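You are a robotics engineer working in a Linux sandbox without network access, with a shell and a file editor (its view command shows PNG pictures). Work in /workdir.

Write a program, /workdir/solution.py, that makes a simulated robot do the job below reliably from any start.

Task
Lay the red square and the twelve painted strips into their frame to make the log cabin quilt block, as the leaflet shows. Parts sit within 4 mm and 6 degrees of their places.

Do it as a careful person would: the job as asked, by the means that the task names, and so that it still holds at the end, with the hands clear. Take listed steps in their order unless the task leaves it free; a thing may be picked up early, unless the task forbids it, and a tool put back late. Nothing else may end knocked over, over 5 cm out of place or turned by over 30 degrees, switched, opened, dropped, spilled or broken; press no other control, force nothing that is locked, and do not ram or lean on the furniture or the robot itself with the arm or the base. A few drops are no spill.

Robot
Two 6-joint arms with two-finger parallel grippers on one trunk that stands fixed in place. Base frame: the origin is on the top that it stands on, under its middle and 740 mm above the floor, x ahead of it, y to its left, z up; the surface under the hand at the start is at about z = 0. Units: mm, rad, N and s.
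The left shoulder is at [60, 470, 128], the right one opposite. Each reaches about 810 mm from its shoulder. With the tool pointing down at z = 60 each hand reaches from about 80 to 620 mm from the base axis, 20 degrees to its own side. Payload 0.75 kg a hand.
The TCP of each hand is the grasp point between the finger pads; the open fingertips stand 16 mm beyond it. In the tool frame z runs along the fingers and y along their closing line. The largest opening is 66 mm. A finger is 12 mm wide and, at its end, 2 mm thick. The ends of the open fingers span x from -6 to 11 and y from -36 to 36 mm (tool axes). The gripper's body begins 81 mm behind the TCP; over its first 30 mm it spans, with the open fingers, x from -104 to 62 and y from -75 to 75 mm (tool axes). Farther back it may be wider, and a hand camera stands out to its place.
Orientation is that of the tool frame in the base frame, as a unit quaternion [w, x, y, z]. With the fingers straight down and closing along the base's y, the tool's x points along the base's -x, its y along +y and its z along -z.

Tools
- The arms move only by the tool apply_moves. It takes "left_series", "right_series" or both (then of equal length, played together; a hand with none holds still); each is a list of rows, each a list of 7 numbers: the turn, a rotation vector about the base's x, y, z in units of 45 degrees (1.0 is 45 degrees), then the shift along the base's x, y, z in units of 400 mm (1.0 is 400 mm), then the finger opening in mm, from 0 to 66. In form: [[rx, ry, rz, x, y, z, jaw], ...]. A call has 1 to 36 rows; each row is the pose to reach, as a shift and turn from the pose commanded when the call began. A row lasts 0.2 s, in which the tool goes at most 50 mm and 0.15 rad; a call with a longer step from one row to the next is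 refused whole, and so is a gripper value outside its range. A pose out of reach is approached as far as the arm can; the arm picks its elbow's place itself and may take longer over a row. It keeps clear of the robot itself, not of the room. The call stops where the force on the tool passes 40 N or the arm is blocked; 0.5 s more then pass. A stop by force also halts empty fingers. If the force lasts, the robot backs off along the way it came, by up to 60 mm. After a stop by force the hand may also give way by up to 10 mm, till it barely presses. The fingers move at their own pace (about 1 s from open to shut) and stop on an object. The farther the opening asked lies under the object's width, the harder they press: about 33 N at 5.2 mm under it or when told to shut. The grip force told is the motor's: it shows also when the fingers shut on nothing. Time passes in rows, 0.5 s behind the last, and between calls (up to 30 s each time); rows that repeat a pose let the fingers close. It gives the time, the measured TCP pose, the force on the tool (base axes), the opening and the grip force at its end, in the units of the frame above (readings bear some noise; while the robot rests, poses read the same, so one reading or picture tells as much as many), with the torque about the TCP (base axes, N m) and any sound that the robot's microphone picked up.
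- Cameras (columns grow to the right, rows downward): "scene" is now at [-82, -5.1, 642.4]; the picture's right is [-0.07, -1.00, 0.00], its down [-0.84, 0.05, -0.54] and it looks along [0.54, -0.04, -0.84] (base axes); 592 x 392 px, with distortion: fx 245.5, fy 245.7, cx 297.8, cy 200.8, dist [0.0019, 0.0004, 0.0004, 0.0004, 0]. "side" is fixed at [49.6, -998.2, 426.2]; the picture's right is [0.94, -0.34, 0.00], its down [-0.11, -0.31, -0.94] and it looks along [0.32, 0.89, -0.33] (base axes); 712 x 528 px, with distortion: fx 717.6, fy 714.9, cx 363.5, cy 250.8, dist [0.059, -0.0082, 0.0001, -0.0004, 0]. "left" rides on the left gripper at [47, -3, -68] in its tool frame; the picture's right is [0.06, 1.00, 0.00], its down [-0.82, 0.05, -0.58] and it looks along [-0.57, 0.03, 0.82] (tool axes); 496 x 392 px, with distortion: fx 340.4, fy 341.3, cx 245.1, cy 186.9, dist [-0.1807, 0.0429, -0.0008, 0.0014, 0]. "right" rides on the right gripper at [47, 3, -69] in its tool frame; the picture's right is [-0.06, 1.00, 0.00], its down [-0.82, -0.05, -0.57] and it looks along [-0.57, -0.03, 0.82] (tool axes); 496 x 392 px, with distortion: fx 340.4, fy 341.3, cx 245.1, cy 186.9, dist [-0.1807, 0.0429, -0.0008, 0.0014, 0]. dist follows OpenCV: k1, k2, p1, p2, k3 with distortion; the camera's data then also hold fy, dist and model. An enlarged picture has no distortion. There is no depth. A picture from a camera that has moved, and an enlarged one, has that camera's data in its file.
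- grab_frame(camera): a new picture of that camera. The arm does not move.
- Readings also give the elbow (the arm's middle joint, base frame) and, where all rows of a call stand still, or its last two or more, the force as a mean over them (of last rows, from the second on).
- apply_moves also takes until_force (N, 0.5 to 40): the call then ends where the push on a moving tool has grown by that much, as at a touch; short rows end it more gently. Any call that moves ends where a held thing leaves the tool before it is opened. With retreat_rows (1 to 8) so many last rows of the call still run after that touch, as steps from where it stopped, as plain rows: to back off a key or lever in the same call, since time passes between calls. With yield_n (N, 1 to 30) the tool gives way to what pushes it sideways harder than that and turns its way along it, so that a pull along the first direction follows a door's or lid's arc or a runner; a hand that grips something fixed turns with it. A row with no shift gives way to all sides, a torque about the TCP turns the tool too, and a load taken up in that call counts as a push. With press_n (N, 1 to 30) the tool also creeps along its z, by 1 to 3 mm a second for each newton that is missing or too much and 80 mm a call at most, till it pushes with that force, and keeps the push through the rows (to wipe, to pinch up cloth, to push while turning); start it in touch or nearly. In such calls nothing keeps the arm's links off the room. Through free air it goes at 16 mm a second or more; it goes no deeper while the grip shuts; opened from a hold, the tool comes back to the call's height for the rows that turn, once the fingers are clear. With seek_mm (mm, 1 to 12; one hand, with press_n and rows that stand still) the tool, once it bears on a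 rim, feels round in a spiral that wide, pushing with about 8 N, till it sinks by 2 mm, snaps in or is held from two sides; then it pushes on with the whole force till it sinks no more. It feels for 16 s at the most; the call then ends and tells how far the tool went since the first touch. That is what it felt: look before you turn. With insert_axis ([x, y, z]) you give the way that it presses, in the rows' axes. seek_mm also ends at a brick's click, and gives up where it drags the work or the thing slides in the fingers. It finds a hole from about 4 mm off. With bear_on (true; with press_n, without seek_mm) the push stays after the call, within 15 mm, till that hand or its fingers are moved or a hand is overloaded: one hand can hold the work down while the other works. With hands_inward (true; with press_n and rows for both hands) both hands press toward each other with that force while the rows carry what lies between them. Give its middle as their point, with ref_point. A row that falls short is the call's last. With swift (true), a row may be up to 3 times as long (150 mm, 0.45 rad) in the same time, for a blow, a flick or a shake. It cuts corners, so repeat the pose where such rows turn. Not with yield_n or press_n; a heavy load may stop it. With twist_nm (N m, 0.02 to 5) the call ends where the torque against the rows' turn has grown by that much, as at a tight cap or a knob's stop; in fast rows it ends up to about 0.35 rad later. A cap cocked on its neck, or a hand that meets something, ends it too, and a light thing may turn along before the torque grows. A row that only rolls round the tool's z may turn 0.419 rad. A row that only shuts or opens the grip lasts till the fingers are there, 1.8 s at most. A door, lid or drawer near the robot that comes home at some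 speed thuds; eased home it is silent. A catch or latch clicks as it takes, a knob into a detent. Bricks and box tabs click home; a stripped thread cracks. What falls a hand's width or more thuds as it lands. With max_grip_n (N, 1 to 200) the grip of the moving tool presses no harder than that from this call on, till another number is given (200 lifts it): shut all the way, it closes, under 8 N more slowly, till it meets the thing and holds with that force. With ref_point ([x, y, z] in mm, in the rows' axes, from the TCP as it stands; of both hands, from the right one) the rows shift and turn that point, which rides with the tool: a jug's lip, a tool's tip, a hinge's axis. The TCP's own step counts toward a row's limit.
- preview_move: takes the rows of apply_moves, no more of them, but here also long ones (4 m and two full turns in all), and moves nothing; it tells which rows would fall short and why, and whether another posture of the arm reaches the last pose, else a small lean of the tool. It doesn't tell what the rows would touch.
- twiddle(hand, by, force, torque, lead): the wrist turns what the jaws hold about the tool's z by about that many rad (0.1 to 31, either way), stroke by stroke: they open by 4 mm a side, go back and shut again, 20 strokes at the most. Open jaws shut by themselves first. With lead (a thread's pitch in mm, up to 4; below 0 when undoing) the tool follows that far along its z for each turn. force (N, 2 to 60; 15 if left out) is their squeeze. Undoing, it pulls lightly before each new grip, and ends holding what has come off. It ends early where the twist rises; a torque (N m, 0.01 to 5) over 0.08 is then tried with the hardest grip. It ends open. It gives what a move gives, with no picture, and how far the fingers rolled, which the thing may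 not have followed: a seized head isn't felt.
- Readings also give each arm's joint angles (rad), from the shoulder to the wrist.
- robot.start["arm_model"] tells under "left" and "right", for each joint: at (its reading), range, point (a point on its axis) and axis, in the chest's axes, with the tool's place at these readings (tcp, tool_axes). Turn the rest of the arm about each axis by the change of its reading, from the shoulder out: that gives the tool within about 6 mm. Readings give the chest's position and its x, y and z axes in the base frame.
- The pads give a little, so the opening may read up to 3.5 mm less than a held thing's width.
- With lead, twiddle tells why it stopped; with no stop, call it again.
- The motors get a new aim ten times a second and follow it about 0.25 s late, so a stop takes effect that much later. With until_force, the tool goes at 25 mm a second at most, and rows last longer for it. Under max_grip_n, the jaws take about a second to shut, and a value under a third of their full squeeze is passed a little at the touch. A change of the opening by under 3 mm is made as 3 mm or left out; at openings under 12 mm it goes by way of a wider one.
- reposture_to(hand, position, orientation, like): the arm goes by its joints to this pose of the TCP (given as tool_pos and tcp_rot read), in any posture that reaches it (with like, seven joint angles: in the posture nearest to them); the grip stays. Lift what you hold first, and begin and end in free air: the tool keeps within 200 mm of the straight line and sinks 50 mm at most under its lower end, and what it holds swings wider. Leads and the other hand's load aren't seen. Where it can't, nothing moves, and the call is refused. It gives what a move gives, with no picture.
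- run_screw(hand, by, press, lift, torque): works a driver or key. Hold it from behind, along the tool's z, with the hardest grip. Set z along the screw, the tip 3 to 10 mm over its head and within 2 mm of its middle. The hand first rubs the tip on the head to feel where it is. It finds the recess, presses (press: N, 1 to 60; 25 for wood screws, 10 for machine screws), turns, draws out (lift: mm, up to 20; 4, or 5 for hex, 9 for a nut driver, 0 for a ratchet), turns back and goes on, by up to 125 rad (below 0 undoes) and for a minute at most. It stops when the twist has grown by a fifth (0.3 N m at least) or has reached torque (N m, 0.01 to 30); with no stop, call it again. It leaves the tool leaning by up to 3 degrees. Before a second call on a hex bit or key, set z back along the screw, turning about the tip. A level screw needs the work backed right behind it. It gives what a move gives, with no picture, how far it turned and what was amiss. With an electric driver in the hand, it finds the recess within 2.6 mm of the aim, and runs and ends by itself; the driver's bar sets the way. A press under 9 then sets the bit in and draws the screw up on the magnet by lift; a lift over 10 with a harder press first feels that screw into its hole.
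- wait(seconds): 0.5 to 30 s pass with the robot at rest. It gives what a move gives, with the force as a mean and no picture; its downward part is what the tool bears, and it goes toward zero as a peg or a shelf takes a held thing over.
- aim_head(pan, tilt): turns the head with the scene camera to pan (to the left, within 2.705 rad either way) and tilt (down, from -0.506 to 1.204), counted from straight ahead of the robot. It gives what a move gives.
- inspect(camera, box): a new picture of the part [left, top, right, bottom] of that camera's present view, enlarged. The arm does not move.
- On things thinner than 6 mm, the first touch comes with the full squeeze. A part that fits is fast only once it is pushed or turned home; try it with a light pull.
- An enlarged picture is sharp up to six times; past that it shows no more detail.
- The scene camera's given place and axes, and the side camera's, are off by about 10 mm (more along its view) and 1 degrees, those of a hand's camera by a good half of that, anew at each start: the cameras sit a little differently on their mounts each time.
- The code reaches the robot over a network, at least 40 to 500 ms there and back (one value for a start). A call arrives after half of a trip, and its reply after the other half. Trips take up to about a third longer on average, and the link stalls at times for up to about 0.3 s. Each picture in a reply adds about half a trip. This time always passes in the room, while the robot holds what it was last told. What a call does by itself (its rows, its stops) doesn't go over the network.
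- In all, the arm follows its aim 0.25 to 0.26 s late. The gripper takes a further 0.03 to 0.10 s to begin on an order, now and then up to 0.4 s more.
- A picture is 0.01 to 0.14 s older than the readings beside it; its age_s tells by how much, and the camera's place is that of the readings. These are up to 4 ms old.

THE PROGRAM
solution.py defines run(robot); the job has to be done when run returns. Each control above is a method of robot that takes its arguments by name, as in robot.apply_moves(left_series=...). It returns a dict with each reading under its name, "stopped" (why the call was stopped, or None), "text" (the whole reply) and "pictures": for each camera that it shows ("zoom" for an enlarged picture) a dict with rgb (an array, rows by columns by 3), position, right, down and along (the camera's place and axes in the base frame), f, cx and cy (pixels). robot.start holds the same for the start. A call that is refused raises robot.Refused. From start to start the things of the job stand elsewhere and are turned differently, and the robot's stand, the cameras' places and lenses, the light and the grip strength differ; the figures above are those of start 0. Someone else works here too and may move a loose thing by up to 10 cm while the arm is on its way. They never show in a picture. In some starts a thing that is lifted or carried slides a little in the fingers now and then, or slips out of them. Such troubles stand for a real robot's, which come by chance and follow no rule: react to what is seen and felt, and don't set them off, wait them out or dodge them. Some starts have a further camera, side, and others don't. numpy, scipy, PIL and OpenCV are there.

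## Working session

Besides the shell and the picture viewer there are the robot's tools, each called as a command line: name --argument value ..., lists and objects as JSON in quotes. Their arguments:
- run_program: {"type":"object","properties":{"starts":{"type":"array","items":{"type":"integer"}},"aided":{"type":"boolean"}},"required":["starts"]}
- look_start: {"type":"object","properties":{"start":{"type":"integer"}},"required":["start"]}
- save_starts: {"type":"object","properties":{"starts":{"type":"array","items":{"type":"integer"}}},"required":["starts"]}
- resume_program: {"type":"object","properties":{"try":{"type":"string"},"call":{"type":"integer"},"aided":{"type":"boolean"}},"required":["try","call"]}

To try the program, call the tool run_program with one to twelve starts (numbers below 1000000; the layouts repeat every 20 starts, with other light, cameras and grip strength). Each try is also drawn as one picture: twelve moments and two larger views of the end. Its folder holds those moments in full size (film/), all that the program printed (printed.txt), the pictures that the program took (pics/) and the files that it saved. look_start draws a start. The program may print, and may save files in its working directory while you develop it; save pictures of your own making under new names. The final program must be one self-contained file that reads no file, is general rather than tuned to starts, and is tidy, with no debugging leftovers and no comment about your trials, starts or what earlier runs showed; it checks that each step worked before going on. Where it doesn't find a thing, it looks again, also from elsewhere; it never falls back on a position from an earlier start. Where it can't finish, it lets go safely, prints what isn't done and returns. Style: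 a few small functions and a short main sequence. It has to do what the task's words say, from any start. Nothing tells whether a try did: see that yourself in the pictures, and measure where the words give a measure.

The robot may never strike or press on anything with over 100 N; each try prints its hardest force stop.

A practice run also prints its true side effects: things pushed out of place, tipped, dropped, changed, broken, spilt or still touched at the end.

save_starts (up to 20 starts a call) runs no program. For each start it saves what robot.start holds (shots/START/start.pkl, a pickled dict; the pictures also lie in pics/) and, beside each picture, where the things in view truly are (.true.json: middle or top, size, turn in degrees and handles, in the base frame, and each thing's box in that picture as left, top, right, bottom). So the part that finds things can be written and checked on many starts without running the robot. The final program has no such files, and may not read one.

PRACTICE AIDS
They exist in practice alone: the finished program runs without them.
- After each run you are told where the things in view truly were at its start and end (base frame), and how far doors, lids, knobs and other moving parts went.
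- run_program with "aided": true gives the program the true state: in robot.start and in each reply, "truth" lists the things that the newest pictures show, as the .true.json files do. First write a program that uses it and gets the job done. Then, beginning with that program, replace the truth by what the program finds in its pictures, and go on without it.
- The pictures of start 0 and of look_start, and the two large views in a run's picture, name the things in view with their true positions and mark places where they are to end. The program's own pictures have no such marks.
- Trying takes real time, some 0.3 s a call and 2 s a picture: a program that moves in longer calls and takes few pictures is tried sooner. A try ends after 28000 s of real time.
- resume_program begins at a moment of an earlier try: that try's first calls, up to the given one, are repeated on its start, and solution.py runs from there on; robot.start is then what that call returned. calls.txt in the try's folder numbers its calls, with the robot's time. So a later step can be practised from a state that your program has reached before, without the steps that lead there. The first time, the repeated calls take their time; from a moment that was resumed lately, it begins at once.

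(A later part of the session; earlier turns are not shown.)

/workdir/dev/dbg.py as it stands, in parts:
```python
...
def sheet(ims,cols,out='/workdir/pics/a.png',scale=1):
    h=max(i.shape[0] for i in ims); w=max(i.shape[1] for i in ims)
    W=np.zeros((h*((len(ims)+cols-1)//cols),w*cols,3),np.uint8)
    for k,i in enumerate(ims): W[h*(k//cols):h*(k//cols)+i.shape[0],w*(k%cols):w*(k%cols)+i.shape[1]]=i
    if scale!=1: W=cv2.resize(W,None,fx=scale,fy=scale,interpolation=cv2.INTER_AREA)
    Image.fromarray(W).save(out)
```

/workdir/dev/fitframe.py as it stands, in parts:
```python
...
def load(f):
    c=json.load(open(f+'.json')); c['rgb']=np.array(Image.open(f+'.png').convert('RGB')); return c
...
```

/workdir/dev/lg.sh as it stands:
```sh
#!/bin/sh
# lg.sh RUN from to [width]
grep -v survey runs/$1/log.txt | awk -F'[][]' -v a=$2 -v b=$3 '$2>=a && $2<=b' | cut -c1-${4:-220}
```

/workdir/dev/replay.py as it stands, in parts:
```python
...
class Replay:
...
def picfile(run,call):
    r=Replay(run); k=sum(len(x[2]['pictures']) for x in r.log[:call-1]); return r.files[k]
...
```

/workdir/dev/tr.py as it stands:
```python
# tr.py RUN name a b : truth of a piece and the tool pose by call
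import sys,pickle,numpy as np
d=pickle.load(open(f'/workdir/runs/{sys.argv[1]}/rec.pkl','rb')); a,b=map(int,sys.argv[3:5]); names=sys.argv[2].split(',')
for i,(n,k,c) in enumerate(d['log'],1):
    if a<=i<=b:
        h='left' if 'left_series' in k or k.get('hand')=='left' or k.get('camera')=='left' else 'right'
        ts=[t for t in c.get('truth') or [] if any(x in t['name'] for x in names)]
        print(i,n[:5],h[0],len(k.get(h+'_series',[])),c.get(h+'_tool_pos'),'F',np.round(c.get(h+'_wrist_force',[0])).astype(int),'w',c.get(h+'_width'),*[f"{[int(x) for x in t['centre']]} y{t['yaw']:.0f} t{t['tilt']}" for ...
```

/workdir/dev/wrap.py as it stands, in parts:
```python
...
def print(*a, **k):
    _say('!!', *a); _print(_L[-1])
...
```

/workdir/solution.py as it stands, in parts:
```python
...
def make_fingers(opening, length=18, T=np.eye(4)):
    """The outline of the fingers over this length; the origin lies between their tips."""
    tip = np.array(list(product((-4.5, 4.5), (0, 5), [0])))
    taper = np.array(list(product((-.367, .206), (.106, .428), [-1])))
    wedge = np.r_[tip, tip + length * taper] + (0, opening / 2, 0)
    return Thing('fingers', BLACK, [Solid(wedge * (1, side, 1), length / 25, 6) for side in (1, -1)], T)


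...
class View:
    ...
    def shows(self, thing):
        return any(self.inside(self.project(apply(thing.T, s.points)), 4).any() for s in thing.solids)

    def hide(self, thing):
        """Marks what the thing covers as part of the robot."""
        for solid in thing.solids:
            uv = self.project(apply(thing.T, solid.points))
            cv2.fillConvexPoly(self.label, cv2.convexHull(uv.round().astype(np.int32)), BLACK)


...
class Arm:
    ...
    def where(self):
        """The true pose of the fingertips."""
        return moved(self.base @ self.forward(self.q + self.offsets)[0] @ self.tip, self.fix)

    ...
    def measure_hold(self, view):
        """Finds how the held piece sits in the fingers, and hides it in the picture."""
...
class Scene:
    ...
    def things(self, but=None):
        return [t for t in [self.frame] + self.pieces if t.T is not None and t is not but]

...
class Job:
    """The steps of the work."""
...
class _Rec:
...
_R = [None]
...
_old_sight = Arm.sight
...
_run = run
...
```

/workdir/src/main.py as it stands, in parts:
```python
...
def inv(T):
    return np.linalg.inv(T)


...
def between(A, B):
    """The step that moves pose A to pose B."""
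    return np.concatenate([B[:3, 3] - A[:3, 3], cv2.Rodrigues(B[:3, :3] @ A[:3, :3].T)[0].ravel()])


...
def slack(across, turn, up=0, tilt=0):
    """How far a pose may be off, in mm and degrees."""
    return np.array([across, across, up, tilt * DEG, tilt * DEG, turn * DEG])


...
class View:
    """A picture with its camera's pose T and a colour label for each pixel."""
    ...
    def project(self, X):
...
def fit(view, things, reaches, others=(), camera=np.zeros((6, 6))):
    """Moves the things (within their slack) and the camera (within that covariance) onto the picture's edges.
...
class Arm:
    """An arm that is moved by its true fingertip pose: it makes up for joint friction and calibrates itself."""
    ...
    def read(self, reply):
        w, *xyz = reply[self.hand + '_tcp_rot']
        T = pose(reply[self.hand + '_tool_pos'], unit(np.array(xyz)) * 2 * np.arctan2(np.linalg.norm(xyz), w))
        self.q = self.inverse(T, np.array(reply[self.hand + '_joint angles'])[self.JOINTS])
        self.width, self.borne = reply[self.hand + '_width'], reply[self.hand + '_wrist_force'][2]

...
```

```bash
cd /workdir; cat dev/a3.py; python dev/a3.py runs/020* | tail -40; python dev/tr.py 020_start701 "center,short cream" 63 70;  python dev/tr.py 020_start701 "center,short teal" 132 139
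```

```text
# per lay: true offset in hand before the release, after it, after the rise; and what the program thought
import sys,pickle,re,glob,numpy as np
sys.path.insert(0,'/workdir'); import solution as S
P={p.name:p for p in S.make_pieces()}
def rel(tr,name):
    f,t=tr['quilt block frame'],tr[name.replace('red','center')]
    fy=((f['yaw']+45)%90-45); F=S.pose((*f['centre'][:2],24),(0,0,fy*S.DEG)); T=F@P[name].place
    e=S.apply(S.inv(T),np.array(t['centre'],float)); m=90 if 'red' in name else 180
    return np.r_[e,(t['yaw']-S.heading(T)/S.DEG+m/2)%m-m/2,t['tilt']]
rows=[]
for run in sys.argv[1:]:
    d=pickle.load(open(f'{run}/rec.pkl','rb')); L=[l for l in open(f'{run}/log.txt') if 'survey' not in l]
    tr={}; hist=[]
    for n,k,c in d['log']:
        for t in c.get('truth') or []: tr[t['name']]=t
        hist.append(dict(tr))
    name=None
    for i,l in enumerate(L):
        if 'PICKED' in l: w=l.split(); name=next(n for n in P if S._sh(n).split()[0]==w[3]); hand=w[2]; lean=re.search(r'lean (\S+)',l)[1]
        m=re.match(r'\[(\d+)\] jaw (\S+) (\S+)',l)
        if m and float(m[2])>0 and name and 'move' in L[i-1]:
            n=int(m[1]); a,b,c=(rel(hist[min(j,len(hist))-1],name) for j in (n-1,n,n+3))
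            if abs(a[:2]).max()<15:
                mv=re.search(r'n (\d) err \[(.*?)\] F(\S+)',L[i-1]); e=np.array(mv[2].split(),float)
                f=hist[n-1]['quilt block frame']; R=(S.spin(((f['yaw']+45)%90-45)*S.DEG)@P[name].place)[:3,:3]; e[:3]=R.T@e[:3]
                rows.append((run[-3:],S._sh(name),hand[0],lean,a,b,c,e,int(mv[1]),mv[3],n))
            name=None
f=lambda v:' '.join(f'{x:4.0f}' for x in v)
pickle.dump(rows,open('/tmp/rows.pkl','wb'))
for r in rows:
    if abs(r[6][:2]).max()>2.6 or abs(r[6][3])>3 or r[6][4]>1: print(r[0],r[10],r[1],r[2],r[3].rjust(3),'| held',f(r[4]),'| open',f(r[5]),'| risen',f(r[6]),'| cmd err',r[7][[0,1,2,5]].round(1),r[8],r[9])
A,B,C,E=(np.array([r[k] for r in rows]) for k in (4,5,6,7))
print(len(rows)); print('held',A.mean(0).round(1),A.std(0).round(1)); print('drop',(B-A).mean(0).round(1),(B-A).std(0).round(1)); print('rise',(C-B).mean(0).round(1),(C-B).std(0).round(1)); print('cmd',E.mean(0).round(1),E.std(0).round(1))
701 68 scre r   0 | held    0   -1    8    1    2 | open    1   -3    0    1    0 | risen    1   -3    0    1    0 | cmd err [ 0.8 -0.2  0.3 -0.2] 2 -0
701 137 stea r -10 | held    0   -1    8    1    1 | open    0   -1    0    4    0 | risen    0   -1    0    4    0 | cmd err [ 0.   0.7 -0.6 -0.2] 1 -0
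701 497 lpin r  10 | held   -1   -2   12   -0    0 | open   -1   -2    0   -0    0 | risen   -3   -0   -0   -0    0 | cmd err [-0.1  0.7  0.7 -0.1] 2 -1
705 82 scre r  -0 | held    0    1    6    0    1 | open   -1    1    0    4    0 | risen   -1    1    0    4    0 | cmd err [-0.1  1.  -1.  -0.1] 4 1
705 176 ltea r   0 | held    2    1    6    0    1 | open    2    5    0    1    0 | risen    2    5    0    1    0 | cmd err [ 0.8  0.6 -0.2  0.3] 2 -0
710 77 scre r   0 | held    0    0    8    0    1 | open   -1    3    0    4    0 | risen   -1    3    0    4    0 | cmd err [ 0.5  0.6 -0.5  0.5] 1 0
710 264 sblu l -30 | held    0    0   10    0    1 | open   -1    4    0   -1    0 | risen   -1    4    0   -1    0 | cmd err [-0.6 -0.4 -1.5 -0.1] 3 1
715 155 ltea r   0 | held    0    0    8    0    8 | open   -1    4    0    3    0 | risen   -1    4    0    3    0 | cmd err [0.4 0.2 0.8 0.2] 2 0
715 224 lyel r   0 | held    0    1    6    0    0 | open    0    3    0    0    0 | risen    0    3    0    0    0 | cmd err [ 0.2  0.5 -1.1 -0. ] 2 -0
716 66 scre r   0 | held    0    1   10    0    1 | open   -1    3    0    5    0 | risen   -1    3    0    5    0 | cmd err [ 0.1  0.2  0.6 -0. ] 2 -3
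156
held [-0.1 -0.3  8.7  0.   0.8] [0.8 0.7 2.2 0.4 1.1]
drop [-0.   0.6 -8.2  0.2 -0.8] [0.7 1.  2.3 1.  1.1]
rise [ 0.  -0.  -0.1 -0.   0. ] [0.3 0.3 0.6 0.1 0.1]
cmd [ 0.1  0.2 -0.2  0.   0.   0. ] [0.6 0.6 0.6 0.2 0.2 0.2]
63 apply r 5 [326.3, -10.6, 44.2] F [-4 -4  1] w 20.7 [314, 33, 32] y4 t0 [316, -5, 39] y5 t2 
64 apply r 3 [327.4, -8.5, 45.7] F [ -5 -10  -1] w 20.7 [314, 33, 32] y4 t0 [317, -3, 40] y5 t1 
65 grab_ r 0 None F [0] w None [314, 33, 32] y4 t0 [317, -3, 40] y5 t1 
66 apply r 4 [327.0, -4.3, 45.4] F [ -7 -12  -1] w 20.7 [313, 37, 32] y4 t0 [316, 1, 40] y5 t2 
67 apply r 3 [326.3, -3.0, 45.3] F [ -7 -12   0] w 20.7 [313, 38, 32] y4 t0 [316, 2, 40] y5 t2 
68 apply r 2 [326.5, -2.2, 46.5] F [ -6 -11   0] w 25.5 [313, 43, 32] y5 t0 [315, 4, 32] y5 t0 
69 apply r 6 [326.2, -2.9, 65.4] F [ 1  0 -4] w 25.5 [313, 43, 32] y5 t0 [315, 4, 32] y5 t0 
70 apply r 5 [325.8, -3.4, 75.3] F [ 0  0 -4] w 25.5 [313, 43, 32] y5 t0 [315, 4, 32] y5 t0 
132 apply r 5 [310.9, 64.1, 41.5] F [0 4 2] w 20.7 [313, 32, 32] y4 t0 [323, 72, 36] y5 t1 
133 apply r 4 [310.9, 64.7, 41.4] F [ -6 -16  -1] w 20.7 [313, 32, 32] y4 t0 [323, 72, 36] y5 t2 
134 apply r 4 [310.8, 64.9, 42.9] F [ 6 16  1] w 20.7 [313, 32, 32] y4 t0 [323, 72, 38] y5 t1 
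135 grab_ r 0 None F [0] w None [313, 32, 32] y4 t0 [323, 72, 38] y5 t1 
136 apply r 4 [310.8, 59.7, 44.1] F [ 6 17  0] w 20.7 [313, 30, 32] y5 t0 [323, 67, 39] y5 t1 
137 apply r 2 [310.6, 58.6, 43.9] F [ 8 15 -1] w 25.5 [314, 25, 32] y6 t0 [323, 67, 32] y8 t0 
138 apply r 6 [306.5, 59.0, 65.5] F [ 0 -1 -4] w 25.5 [314, 25, 32] y6 t0 [323, 67, 32] y8 t0 
139 apply r 5 [303.0, 50.8, 77.8] F [ 6 14  0] w 25.5 [314, 25, 32] y6 t0 [323, 67, 32] y8 t0 
```

```bash
cd /workdir; cp src/main.py dev/main_020.py; awk 'length>120 {print FILENAME": "FNR": "length": "$0}' src/main.py; python -m pyflakes src/main.py 2>&1 | head; grep -h '!!' runs/01[4-9]*/log.txt runs/020*/log.txt | grep -v NUDGE | sed 's/^\[[0-9]*\] !! //; s/\(short\|long\) [a-z]* strip/X/; s/row [0-9]*/row/' | sort | uniq -c | sort -rn; grep -c REPLAN runs/019*/log.txt runs/020*/log.txt | tr '\n' ' '
```

```text
src/main.py: 226: 127:             label[((hue - h[0]) % 360 <= h[1] - h[0]) & (s[0] <= sat) & (sat <= s[1]) & (v[0] <= val) & (val <= v[1])] = colour
src/main.py: 307: 125:     who, where = (a.reshape(3, -1) for a in first_hit(everything, eye, np.r_[X + 2 * pixel, X - 2 * pixel, X + .01 * pixel]))
src/main.py: 346: 127:     offset, weight = step_along(view, uv[:, None] + s[:, None] * normal[:, None], tangent, colour[:, None], crease[:, None], s)
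src/main.py: 498: 122:         self.zero, axes, self.limits, points = (np.array(model[k])[self.JOINTS] for k in ('at', 'axis', 'range', 'point'))
src/main.py: 544: 125:             A, b = np.r_[J * self.WEIGHTS[:, None], 50 * np.eye(6)], np.r_[between(T, goal) * self.WEIGHTS, 50 * (plain - q)]
src/main.py: 640: 123:         """Goes to T; with a tolerance, which grows with each try, corrects until it is that near. Returns what is left."""
src/main.py: 715: 123:         return np.c_[shifted(tool[:3, 3]) @ J, shifted(np.zeros(3)), shifted(tip[:3, 3]) @ np.kron(np.eye(2), tip[:3, :3])]
src/main.py: 805: 123:             best = max(best, (pin_down(best_view(views, piece.T), piece, others, 10), piece.T), key=lambda found: found[0])
src/main.py: 852: 125:         return piece.T is not None and (np.linalg.norm(self.misfit(piece).reshape(2, 3), axis=1) < (mm, degrees * DEG)).all()
src/main.py: 859: 121:         """How far the block stands out beyond its outline at the worst, and that spot of the outline, with y outward."""
src/main.py: 911: 127:         for target, turn in ((self.frame.T[:3, 3], 0), (np.array([400, 280 * arm.side - 50]), 1.5), (self.frame.T[:3, 3], -1)):
src/main.py: 937: 132:                 if cost < best[0] and (cost := cost + (source is piece.T and self.crowding(piece, source @ turn @ grip))) < best[0]:
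src/main.py: 969: 121:             if piece.laid or np.linalg.norm(between(tool, piece.T @ grip) * (1, 1, 1, 60, 60, 60)) > (8 if near else 25):
python3.13: No module named pyflakes
     58 The block is laid.
     21 the X is out of reach
     17 the fingers missed the X
      5 the right arm stopped: stopped in row (right hand): the held thing left the tool; the commanded pose is now the measured one
      4 the frame has moved
      4 the X has turned in the hand
      3 the right arm stopped: it fell short
      2 the right arm does not reach that far
      2 the left arm stopped: stopped in row (left hand): the held thing left the tool; the commanded pose is now the measured one
      1 the left arm stopped: it fell short
      1 Not in place: X, short blue strip, long blue strip, short pink strip, long pink strip, short purple strip, long purple strip
      1 Not in place: X, long purple strip
runs/019_start600/log.txt:0 runs/019_start605/log.txt:0 runs/019_start607/log.txt:0 runs/019_start608/log.txt:0 runs/019_start609/log.txt:2 runs/019_start610/log.txt:0 runs/019_start611/log.txt:0 runs/019_start612/log.txt:0 runs/019_start614/log.txt:0 runs/019_start617/log.txt:1 runs/019_start618/log.txt:0 runs/019_start619/log.txt:0 runs/020_start701/log.txt:3 runs/020_start702/log.txt:0 runs/020_start703/log.txt:0 runs/020_start705/log.txt:1 runs/020_start707/log.txt:1 runs/020_start709/log.txt:0 runs/020_start710/log.txt:0 runs/020_start711/log.txt:1 runs/020_start713/log.txt:7 runs/020_start715/log.txt:1 runs/020_start716/log.txt:2 runs/020_start719/log.txt:1 
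```

```bash
cd /workdir; grep -c 'out of reach\|fingers missed' runs/01[4-9]*/log.txt runs/020*/log.txt | grep -v ':0'; grep -l 'Not in place' runs/01[4-9]*/log.txt; grep -B3 -A2 REPLAN runs/020_start713/log.txt | cut -c1-200 | head -60
```

```text
runs/014_start303/log.txt:25
runs/016_start415/log.txt:12
runs/019_start605/log.txt:1
runs/014_start303/log.txt
runs/016_start415/log.txt
[28] sight left True at [310.5 47.6 159.2] innov [0.1 0.2 0.2 0.1 0.1 -0. ] fix [-0. 0. 0. 0. 0. -0.] frame:193/0.94 scre:46/1.00 lcre:31/1.00 stea:82/0.96 ltea:0/0.00 lblu:0/0.00 lpin:0/0.00 lpur:85/
[30] sight left True at [213.8 217.4 75.3] innov [-0.8 1.4 -0.5 0.1 0.1 -0.1] fix [-0.2 0.1 -0. 0. 0. -0.1] frame:49/1.00 red s:0/0.00 lcre:60/1.00 sblu:54/1.00
[32] sight left True at [180.5 252.9 160.7] innov [0.5 0.5 -0.1 0. 0. -0. ] fix [-0. 0.1 -0. 0. 0. 0. ] frame:298/0.98 red s:0/0.00 scre:46/1.00 lcre:60/1.00 stea:64/0.94 syel:27/1.00 lyel:102/0.95 sb
[32] REPLAN left red s [219. 275. 20.4] -14.3 tilt 0 m1.00 grip [0. 0. 1.5] lean -0 roll -0 hold False
[34] sight left True at [204.8 277.7 73.1] innov [-0. 0. -0.1 -0.1 0.1 0. ] fix [-0.1 -0. -0.1 -0. 0.1 0. ] frame:3/1.00 red s:80/1.00 lcre:0/0.00 syel:38/0.84 sblu:137/0.99 spin:58/0.94 spur:130/0.98
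[36] sight left True at [219.9 274.3 37.6] innov [-0.5 -0.4 -0.2 -0.1 0.1 0. ] fix [-0.2 -0.2 -0.1 -0.1 0.1 -0. ] red s:72/0.99 sblu:114/0.99 spur:125/0.99
--
[213] BLOCK frame [389.8 -87.4 24. ] -0.2 tilt 0 m0.95 red(-0.1,-0.6,-0d m89)=0,0 scre(0.3,-0.2,-0d m100)=0,0 lcre(-0.2,-0.4,1d m100)=0,0 stea(-0.5,0.5,0d m100)=-1,0 ltea(0.4,0.7,0d m100)=0,1 syel(0.3
[215] sight right True at [517. -26.1 75.2] innov [-0.1 -0.1 0.1 -0. 0. 0. ] fix [-0.1 -0.1 0. -0. 0. 0. ] frame:72/0.85 red s:0/0.00 scre:8/0.89 lcre:28/1.00 stea:0/0.00 syel:45/0.96 lyel:8/0.53
[217] sight right True at [416.9 -134.6 159.3] innov [0.1 0.1 -0. 0.1 -0.1 -0. ] fix [0.1 0.1 -0. 0.1 -0.1 -0. ] frame:161/0.99 red s:49/0.94 scre:24/1.00 lcre:60/1.00 stea:52/1.00 ltea:36/1.00 syel:2
[217] REPLAN right lyel [522.4 -3.6 20.4] 87.5 tilt 0 m0.63 grip [-33. 0. 2.2] lean 20 roll -0 hold False
[219] sight right True at [518.4 -26.3 74.6] innov [0.2 -0.1 -0. -0. -0. 0.1] fix [0.2 -0.1 -0. -0. -0. 0.1] frame:74/0.84 red s:0/0.00 scre:7/0.88 lcre:28/1.00 stea:0/0.00 syel:43/0.93 lyel:5/1.00
[221] sight right True at [417.1 -135.7 160.6] innov [0. 0. -0.1 -0. -0. -0. ] fix [0. 0. -0.1 -0. -0. -0. ] frame:161/0.98 red s:46/0.87 scre:24/1.00 lcre:60/1.00 stea:51/1.00 ltea:37/1.00 syel:26/1.
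[221] REPLAN right lyel [522.3 -3.7 20.4] 87.5 tilt 0 m0.61 grip [-33. 0. 2.2] lean 20 roll -0 hold False
[223] sight right True at [517.1 -26.6 76.1] innov [0.2 -0.1 0.1 -0. -0. 0. ] fix [0.2 -0.1 0.1 -0. -0. 0. ] frame:69/0.78 red s:0/0.00 scre:9/0.90 lcre:28/1.00 stea:0/0.00 syel:49/0.96 lyel:5/0.71
[225] sight right True at [416.4 -135. 159.9] innov [0.1 -0.1 0.1 -0. -0.1 -0. ] fix [0.1 -0.1 0.1 -0. -0. 0. ] frame:166/1.00 red s:49/0.91 scre:24/1.00 lcre:60/1.00 stea:51/1.00 ltea:37/1.00 syel:26
[225] REPLAN right lyel [522.3 -3.6 20.4] 87.5 tilt 0 m0.61 grip [-33. 0. 2.2] lean 20 roll -0 hold False
[227] sight right True at [517.6 -24.7 74. ] innov [0.1 -0.1 0. -0. -0. 0. ] fix [0.1 -0. 0. -0. -0. 0. ] frame:77/0.85 red s:0/0.00 scre:8/0.89 lcre:28/1.00 stea:0/0.00 syel:34/0.94 lyel:10/0.77
[229] sight right True at [416.8 -134.5 159.3] innov [0.1 0. -0. -0. -0. -0. ] fix [0.1 -0. -0. -0. -0. -0. ] frame:162/1.00 red s:47/0.90 scre:24/1.00 lcre:60/1.00 stea:51/1.00 ltea:37/1.00 syel:26/1
[229] REPLAN right lyel [522.2 -3.6 20.4] 87.5 tilt 0 m0.00 grip [-33. 0. 2.2] lean 20 roll -0 hold False
[231] sight right True at [518.2 -26.7 75.5] innov [-0. -0. 0.1 0. 0. 0.1] fix [-0. -0. 0.1 0. 0. 0. ] frame:74/0.84 red s:0/0.00 scre:6/0.86 lcre:26/1.00 stea:0/0.00 syel:47/0.96 lyel:9/0.82
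[233] sight right True at [416.5 -135.1 160.6] innov [0. -0. 0.1 -0. -0. -0.1] fix [0. -0. 0.1 0. -0. -0.1] frame:164/0.99 red s:44/0.85 scre:24/1.00 lcre:60/1.00 stea:51/1.00 ltea:37/1.00 syel:26/1.0
[233] REPLAN right lyel [522.3 -3.5 20.4] 87.5 tilt 0 m0.61 grip [-33. 0. 2.2] lean 20 roll -0 hold False
[235] sight right True at [518. -24.6 73.9] innov [-0. -0.1 0. -0. 0. 0. ] fix [-0. -0.1 0. -0. 0. 0. ] frame:76/0.85 red s:0/0.00 scre:7/0.78 lcre:28/1.00 stea:0/0.00 syel:29/0.94 lyel:12/1.00
[237] sight right True at [417.3 -134.6 159.1] innov [0.1 0.2 0.2 0.1 -0.1 0. ] fix [0.1 0.2 0.2 0.1 -0.1 0. ] frame:161/0.99 red s:49/0.94 scre:24/1.00 lcre:60/1.00 stea:51/1.00 ltea:36/1.00 syel:24/
[237] REPLAN right lyel [522.2 -3.6 20.4] 87.5 tilt 0 m1.00 grip [-33. 0. 2.2] lean 20 roll -0 hold False
[239] sight right True at [517.7 -26.5 74.5] innov [-0. -0.1 0. -0. 0. 0.1] fix [-0. -0.1 0. -0. 0. 0. ] frame:73/0.87 red s:0/0.00 scre:6/0.86 lcre:26/1.00 stea:0/0.00 syel:46/0.96 lyel:16/0.80
[241] sight right True at [520.9 -41.4 37. ] innov [0.2 0. 0. 0. -0. -0. ] fix [0.2 0. -0. 0. -0. -0. ] frame:45/0.96 lcre:0/0.00 syel:0/0.00 lyel:15/0.83
```

```bash
cd /workdir/dev; cat d2.py; python d2.py 020_start713:215,217,241; sh lg.sh 020_start713 239 256 250 2>/dev/null || (cd ..; sh dev/lg.sh 020_start713 239 256 250)
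```

```text
# d2.py RUN:n,n RUN:n ... draw fits after look() with each run's own code
import sys, importlib.util, subprocess, pickle
if sys.argv[1]=='one':
    run,want=sys.argv[2].split(':'); want=list(map(int,want.split(',')))
    spec=importlib.util.spec_from_file_location('solution',f'/workdir/runs/{run}/solution.py'); m=importlib.util.module_from_spec(spec); sys.modules['solution']=m; spec.loader.exec_module(m)
    from dbg import *
    ims=[]; old=S.Arm.sight
    def sight(arm,v,things):
        out=old(arm,v,things)
        if S._R[0].n in want: ims.append(draw(v,things)); ims.append(labels(v)); print(run,S._R[0].n,'grey',v.grey)
        return out
    S.Arm.sight=sight; S._print=lambda *a:None
    try: S.run(Replay(run,max(want)+1))
    except Done: pass
    pickle.dump(ims,open(f'/tmp/d2_{run}.pkl','wb'))
else:
    ps=[subprocess.Popen([sys.executable,__file__,'one',a]) for a in sys.argv[1:]]
    [p.wait() for p in ps]
    from dbg import *
    sheet(sum((pickle.load(open(f'/tmp/d2_{a.split(":")[0]}.pkl','rb')) for a in sys.argv[1:]),[]),4,scale=.45)
020_start713 215 grey [154.1 143.9 129.3]
020_start713 217 grey [154.1 143.9 129.3]
020_start713 241 grey [154.1 143.9 129.3]
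```

View /workdir/pics/a.png

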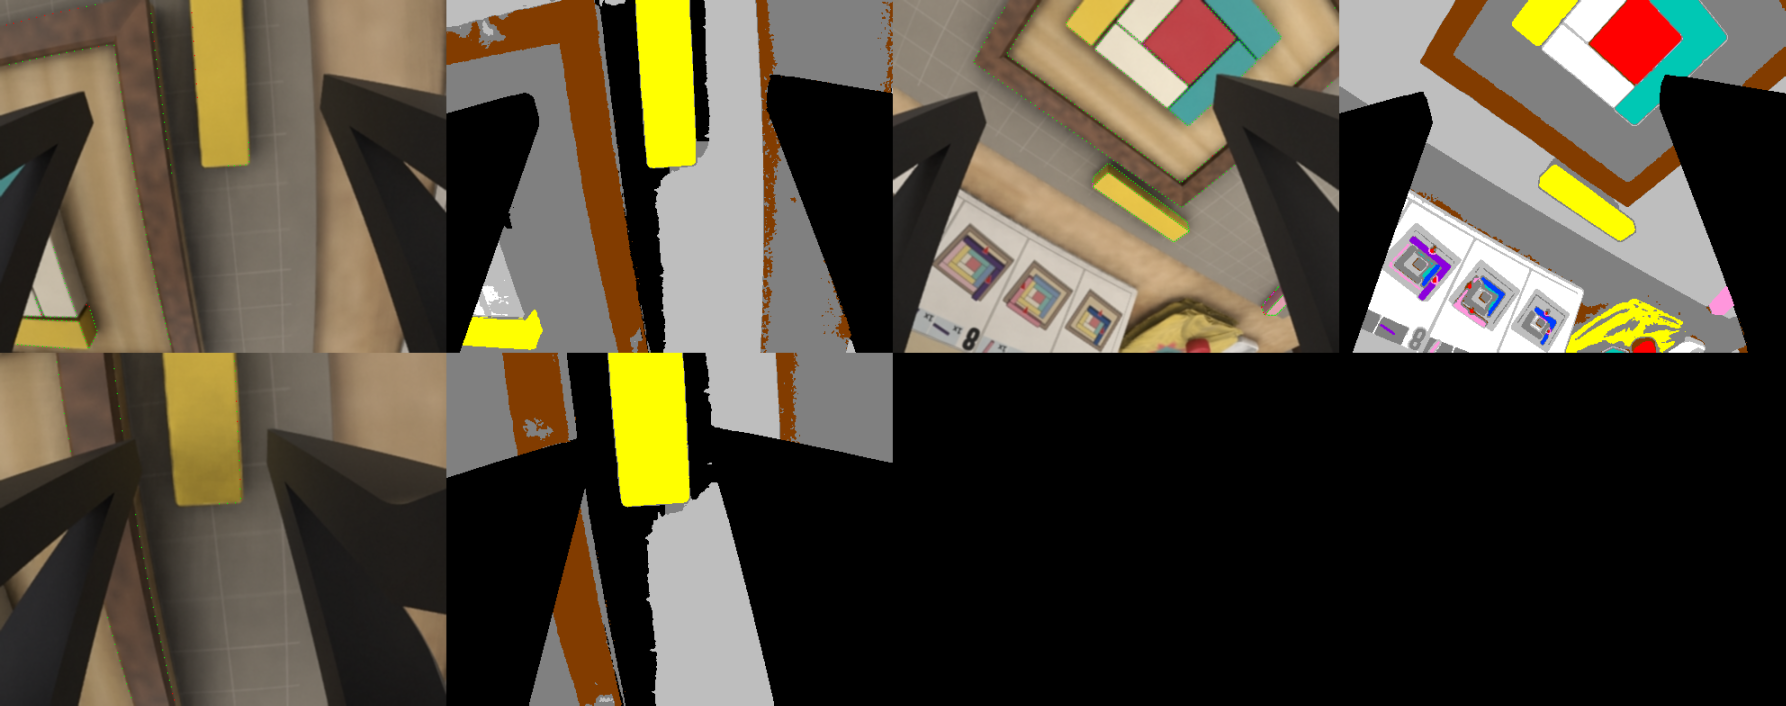

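```bash
cd /workdir; sh dev/lg.sh 020_start713 239 256 250; sh dev/lg.sh 020_start713 0 213 100 | grep -i 'PICKED\|NUDGE'; grep 'survey.*yel' runs/020_start713/log.txt
```

```text
[239] sight right True at [517.7 -26.5 74.5] innov [-0. -0.1 0. -0. 0. 0.1] fix [-0. -0.1 0. -0. 0. 0. ] frame:73/0.87 red s:0/0.00 scre:6/0.86 lcre:26/1.00 stea:0/0.00 syel:46/0.96 lyel:16/0.80
[241] sight right True at [520.9 -41.4 37. ] innov [0.2 0. 0. 0. -0. -0. ] fix [0.2 0. -0. 0. -0. -0. ] frame:45/0.96 lcre:0/0.00 syel:0/0.00 lyel:15/0.83
[243] move right [520.6 -36.9 22.5] n 2 err [1. -0. -0.7 0.1 -0.2 -0.1] F1
[244] jaw 0 20.5
[245] PICKED right lyel [522.2 -3.9 20.4] 87.1 tilt 0 m0.83 grip [-33. 0. 2.2] lean 20 roll -0 hold [-31.8 0. 1.3]
[247] sight right True at [450.8 -129.3 76. ] innov [0. 0. 0.1 0. 0.1 0. ] fix [-0. 0. 0.1 0. 0.1 0. ] frame:34/0.79 red s:28/0.90 scre:35/1.00 lcre:12/1.00 ltea:20/1.00 syel:7/1.00
[247] hold [-32.3 0. 2.7] rot [-0. -18.4 -0. ] w 20.5
[249] sight right True at [449.8 -130.9 53.7] innov [0. 0.1 0. 0.1 0. 0. ] fix [-0. 0.1 0. 0. 0. 0. ] frame:20/0.57 red s:15/1.00 scre:28/0.97 lcre:17/1.00 ltea:0/0.00 syel:10/1.00
[249] hold [-32.5 0. 2.3] rot [-0. -17.8 -0. ] w 20.5
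[250] move right [451. -131.3 42.5] n 1 err [0. -0.3 0.4 -0.1 -0.1 0.1] F3
[251] sight right True at [451. -131.6 43. ] innov [0. 0. 0.1 0. 0. 0. ] fix [-0. 0. 0.1 0. 0. 0. ] frame:18/0.67 red s:10/1.00 scre:21/0.91 lcre:16/0.89 syel:6/1.00
[251] hold [-32.6 -0. 1.9] rot [-0. -18. 0.] w 20.5
[252] move right [445. -131.5 42.5] n 1 err [-0.1 -0.9 -0.2 -0.1 0.4 -0.3] F-2
[253] jaw 25.0 24.5
[39] PICKED left red s [219.2 275.1 20.4] -14.2 tilt 0 m0.99 grip [0. 0. 1.5] lean 0 roll 0 hold [-0
[54] PICKED right red s [134.9 0.5 7.4] -90.4 tilt 0 m0.94 grip [0. 0. 1.5] lean -0 roll 0 hold [0.7
[74] PICKED right scre [208.3 -172.2 20.4] 14.2 tilt 0 m0.70 grip [0. 0. 1.5] lean 0 roll 0 hold [-0
[90] !! NUDGE 3.1 [3.1 -43.6] [-0. -1.]
[109] PICKED right lcre [216.7 120. 20.4] 111.8 tilt 0 m1.00 grip [0. 0. 1.8] lean 10 roll -0 hold [
[123] !! NUDGE 2.9 [43.6 4.2] [1. -0.]
[143] PICKED right stea [190.3 -310.5 20.4] 8.9 tilt 0 m0.98 grip [0. 0. 1.8] lean -10 roll 0 hold [
[164] PICKED right ltea [395.5 -524.3 20.4] 123.4 tilt 0 m0.98 grip [0. 0. 1.5] lean -0 roll 0 hold 
[184] PICKED left syel [476.3 124.1 20.4] 49.1 tilt 0 m0.95 grip [0. 0. 1.5] lean -0 roll 0 hold [-0
[199] PICKED right syel [134.9 -0.4 7.4] 90.2 tilt 0 m1.00 grip [0. 0. 1.5] lean 0 roll 0 hold [0.1 
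[10] survey syel [476.5 123.6 20.4] 48.9 tilt 0 m0.99 err [0.5 2.6 -0.6]
[10] survey lyel [522.4 -3.7 20.4] 87.5 tilt 0 m0.98 err [0.4 2.3 -0.6]
```

```bash
cd /workdir/dev; cat > k1.py <<'E'
# side by side: colour-based robot mask against variants, in replays
import sys, importlib.util, copy, pickle
run=sys.argv[1]
spec=importlib.util.spec_from_file_location('solution',f'/workdir/runs/{run}/solution.py'); m=importlib.util.module_from_spec(spec); sys.modules['solution']=m; spec.loader.exec_module(m)
from dbg import *
S._print=lambda *a:None
rows=[]
def look(job,arm):
    view=arm.view(); res=[]
    for margin in (1,13,None):
        if margin:
            v=copy.copy(view); v.label=view.label.copy(); a=copy.copy(arm); things=[copy.copy(t) for t in job.scene.things(arm.held)]
            dark=v.label==S.BLACK; v.label[dark]=0; v.hide(S.make_fingers(arm.width,65,arm.where()))
            v.label[dark&(cv2.dilate((v.label==S.BLACK).astype(np.uint8),np.ones((margin,margin)))>0)]=S.BLACK
        else: v,a,things=view,arm,job.scene.things(arm.held)
        try:
            if a.held: a.measure_hold(v)
        except S.Setback:
            if not margin: raise
            res.append(None); continue
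        ok=S._old_sight(a,v,things)
        res.append(dict(ok=ok,T=a.where(),hold=a.hold if a.held else None,things={t.name:(t.seen,t.sought,t.T) for t in things if v.shows(t)}))
    rows.append((run,S._R[0].n,res))
    return view
S.Job.look=look
try: S._R[0]=S._Rec(Replay(run)); S._run(S._R[0])
except Done: pass
pickle.dump(rows,open(f'/tmp/k1_{run}.pkl','wb'))
E
time (ls ../runs | grep '^020_' | OMP_NUM_THREADS=1 xargs -P2 -n1 timeout 270 python k1.py) 
```

```text
DIVERGED at 159 grab_frame apply_moves
DIVERGED at 262 grab_frame apply_moves
DIVERGED at 143 grab_frame apply_moves
DIVERGED at 376 grab_frame apply_moves
DIVERGED at 273 apply_moves inspect
real	4m50.386s
user	9m16.069s
sys	0m10.409s
```

```bash
cd /workdir/dev; cat > k2.py <<'E'
from dbg import *
import glob
rows=sum((pickle.load(open(f,'rb')) for f in sorted(glob.glob('/tmp/k1_*.pkl'))),[])
print(len(rows)); D=np.array([1,1,1,S.DEG,S.DEG,S.DEG])
np.set_printoptions(precision=2)
for i,name in enumerate(('model only','margin 13')):
    dT=[];dH=[];seen=[];big=[]
    for run,n,res in rows:
        a,b=res[i],res[2]
        if a is None or a['ok']!=b['ok']: print(name,run,n,'differs',a and a['ok'],b['ok']); continue
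        dT.append(abs(S.between(a['T'],b['T'])/D))
        if b['hold'] is not None:
            dH.append(abs(S.between(a['hold'],b['hold'])/D))
        for k in b['things']:
            if k in a['things'] and max(a['things'][k][1],b['things'][k][1])>20:
                seen.append(a['things'][k][:2]+b['things'][k][:2])
                s=seen[-1]
                if s[0]>s[2]*1.6+10 or s[0]/max(1,s[1])<s[2]/max(1,s[3])-.25: big.append((run[-3:],n,k,*map(int,s)))
    print(name,'tool',np.percentile(dT,[90,99,100],axis=0),'hold',np.percentile(dH,[90,99,100],axis=0),np.sum(seen,0),sep='\n'); print(len(big),big[:40])
E
python k2.py
```

```text
873
model only 020_start710 250 differs True False
model only
tool
[[0.01 0.01 0.02 0.   0.   0.  ]
 [0.07 0.08 0.16 0.02 0.02 0.02]
 [0.27 0.31 0.57 0.13 0.16 0.07]]
hold
[[0.01 0.   0.02 0.   0.04 0.  ]
 [0.11 0.   0.5  0.   0.71 0.  ]
 [0.99 0.   2.39 0.   2.1  0.  ]]
[207347 224125 205262 220693]
19 [('701', 244, 'long purple strip', 22, 37, 21, 24), ('705', 222, 'long yellow strip', 15, 23, 14, 14), ('705', 328, 'long pink strip', 17, 30, 17, 17), ('710', 160, 'short pink strip', 63, 90, 63, 64), ('710', 160, 'short purple strip', 12, 33, 12, 13), ('710', 162, 'short purple strip', 13, 63, 13, 13), ('710', 164, 'short purple strip', 11, 63, 12, 12), ('710', 295, 'short pink strip', 38, 66, 38, 42), ('710', 333, 'short teal strip', 19, 28, 19, 19), ('711', 286, 'long teal strip', 33, 51, 35, 39), ('713', 215, 'long yellow strip', 55, 55, 8, 15), ('713', 219, 'long yellow strip', 55, 55, 5, 5), ('713', 223, 'long yellow strip', 55, 55, 5, 7), ('713', 227, 'long yellow strip', 56, 56, 10, 13), ('713', 231, 'long yellow strip', 55, 55, 9, 11), ('713', 235, 'long yellow strip', 56, 56, 12, 12), ('713', 239, 'long yellow strip', 55, 55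, 16, 20), ('713', 241, 'long yellow strip', 38, 38, 15, 18), ('719', 211, 'short teal strip', 27, 40, 27, 27)]
margin 13 020_start710 250 differs True False
margin 13
tool
[[0.01 0.   0.01 0.   0.   0.  ]
 [0.06 0.05 0.12 0.02 0.02 0.02]
 [0.27 0.27 0.59 0.13 0.16 0.04]]
hold
[[0.   0.   0.01 0.   0.01 0.  ]
 [0.08 0.   0.49 0.   0.6  0.  ]
 [0.99 0.   2.39 0.   2.1  0.  ]]
[206458 222487 204911 220316]
12 [('709', 334, 'frame', 14, 25, 13, 16), ('710', 162, 'short purple strip', 13, 50, 13, 13), ('710', 164, 'short purple strip', 12, 50, 12, 12), ('713', 215, 'long yellow strip', 55, 55, 8, 15), ('713', 219, 'long yellow strip', 55, 55, 5, 5), ('713', 223, 'long yellow strip', 55, 55, 5, 7), ('713', 227, 'long yellow strip', 56, 56, 10, 13), ('713', 231, 'long yellow strip', 55, 55, 9, 11), ('713', 235, 'long yellow strip', 56, 56, 12, 12), ('713', 239, 'long yellow strip', 55, 55, 16, 20), ('713', 241, 'long yellow strip', 38, 38, 15, 18), ('719', 211, 'short teal strip', 27, 40, 27, 27)]
```

```bash
cd /workdir/dev; python d2.py 020_start710:160,162,250,295 020_start719:211 020_start705:222
```

```text
020_start705 222 grey [151.  144.7 132.8]
020_start719 211 grey [149.2 140.2 123.6]
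020_start710 160 grey [163.9 150.3 127.1]
020_start710 162 grey [163.9 150.3 127.1]
020_start710 250 grey [150.9 138.6 121.5]
020_start710 295 grey [163.9 150.3 127.1]
```

View /workdir/pics/a.png

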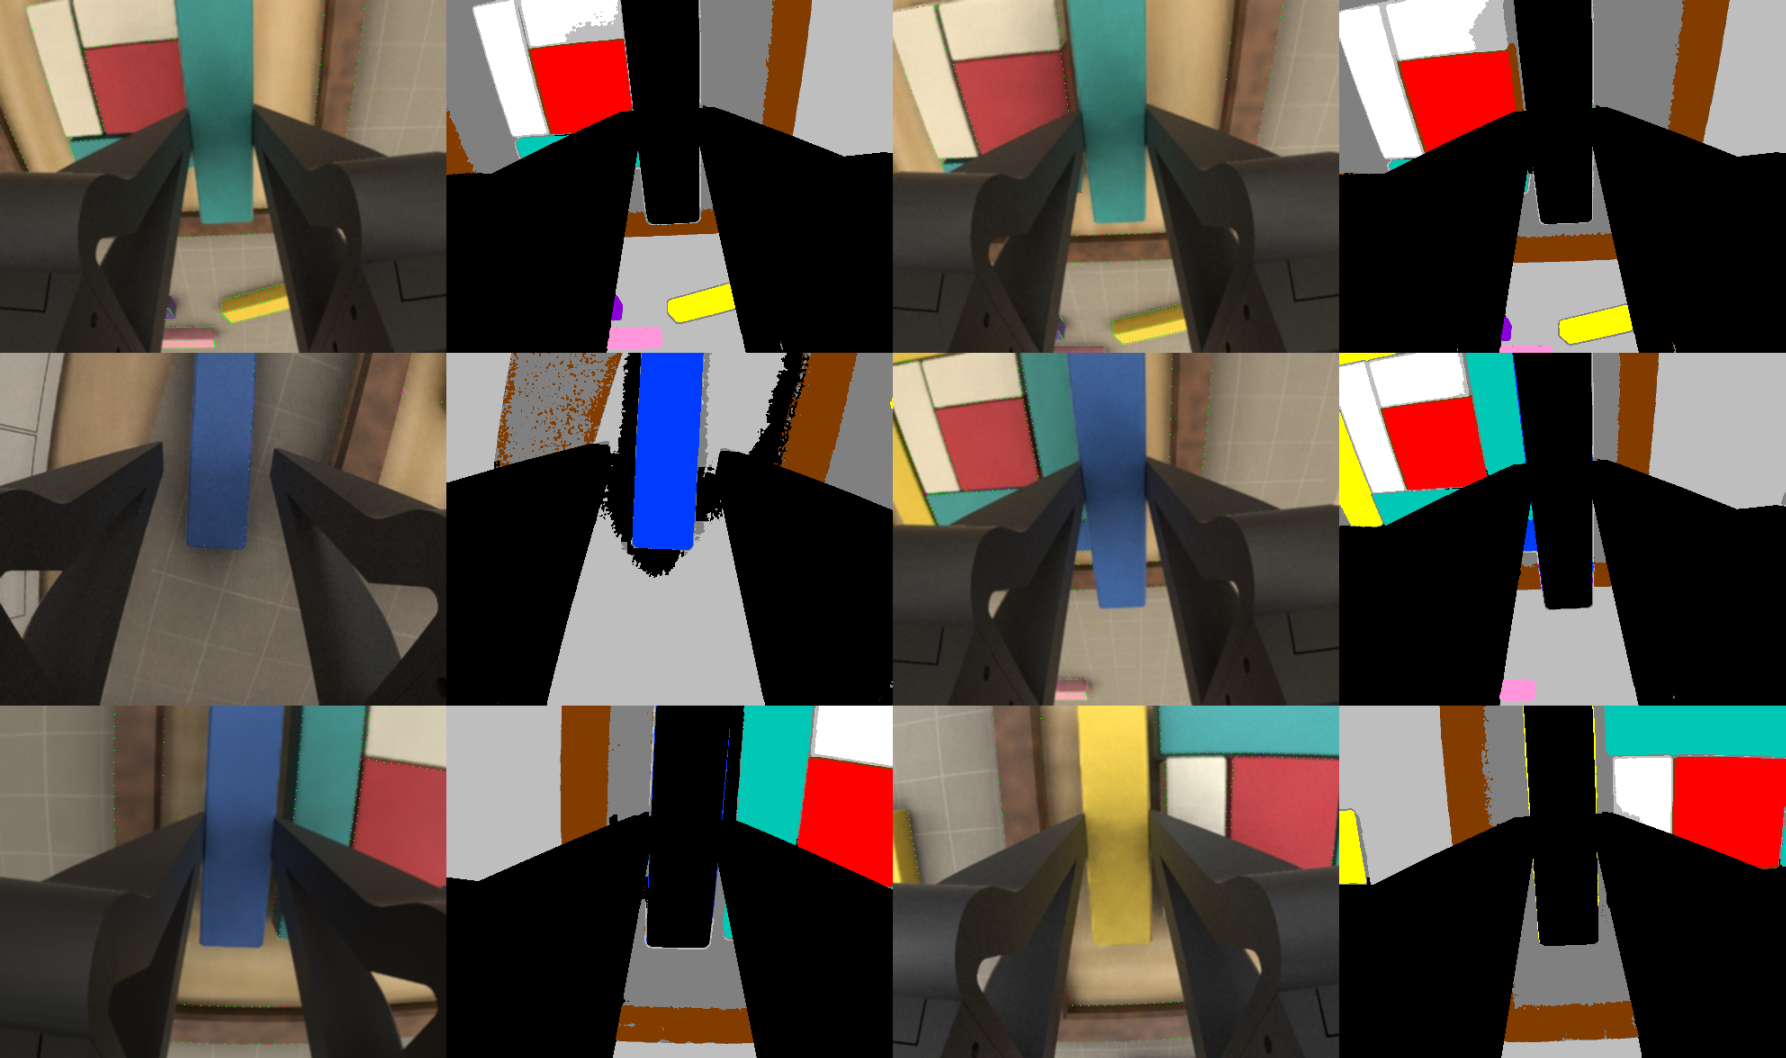

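```bash
cd /workdir/dev; cat > k3.py <<'E'
from dbg import *
ims=[]
for run,calls in (('020_start710',(162,250,248)),('020_start713',(215,241,247)),('020_start705',(222,40))):
    R=Replay(run); frame=None
    for n in calls:
        while R.log[n-1][0]!='grab_frame': n+=1
        hand=R.log[n-1][1]['camera']; p=dict(R.log[n-1][2]['pictures'][hand]); p['rgb']=np.array(Image.open(picfile(run,n)).convert('RGB'))
        arm=S.Arm(R,hand); last=next(c for nm,k,c in R.log[n-1::-1] if hand+'_width' in c); arm.read(last)
        v=S.View(p,np.array([152,142,125.])); v.T=S.inv(arm.where())@v.T
        S.fit(v,[S.make_fingers(arm.width)],(45,25,12,6,3,2.5),camera=np.diag(S.slack(8,.3,8,.3)**2))
        im=np.clip(v.raw*1.6,0,255).astype(np.uint8)
        for L,col in ((65,(255,0,0)),(90,(0,255,0)),(110,(0,120,255))):
            for s in S.make_fingers(arm.width,L).solids:
                cv2.polylines(im,[cv2.convexHull(v.project(s.points).round().astype(np.int32))],True,col,1)
        ims.append(im)
sheet(ims,4,scale=.9)
E
python k3.py
```

```text
(no output)
```

View /workdir/pics/a.png

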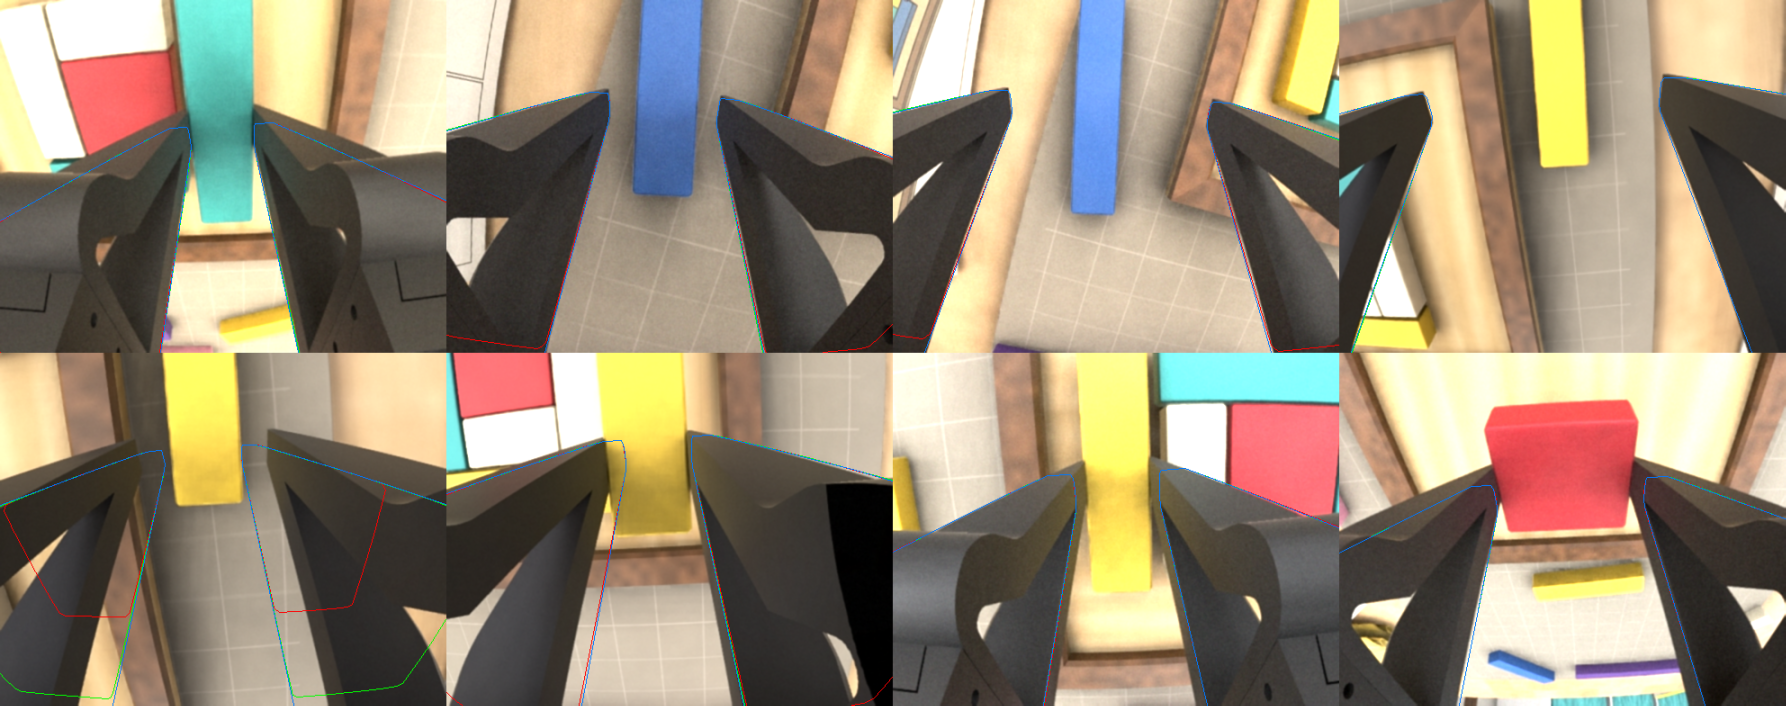

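```bash
cd /workdir/dev; python - <<'E'
from dbg import *
R=Replay('020_start713')
for n,k,c in R.log[:12]:
    for p in c['pictures'].values(): print(n,p['position'],p['along'],p['right'],p['f'],p['cx'],p['cy'])
E
```

```text
grab_frame [-79.2  -9.7 646. ] [ 0.6 -0.1 -0.8] [-0.1 -1.   0. ] 308.6 297.8 200.8
inspect [-79.2  -9.7 646. ] [ 0.6 -0.1 -0.8] [-0.1 -1.   0. ] 585.8 574.0 115.3
inspect [-79.2  -9.7 646. ] [ 0.6 -0.1 -0.8] [-0.1 -1.   0. ] 625.1 285.5 141.2
inspect [-79.2  -9.7 646. ] [ 0.6 -0.1 -0.8] [-0.1 -1.   0. ] 662.7 -13.9 169.0
inspect [-79.2  -9.7 646. ] [ 0.6 -0.1 -0.8] [-0.1 -1.   0. ] 1275.1 243.6 205.7
grab_frame [ 319.4 -163.4  245.9] [ 0.4  0.4 -0.8] [-0.7  0.7  0. ] 340.4 245.1 186.9
```

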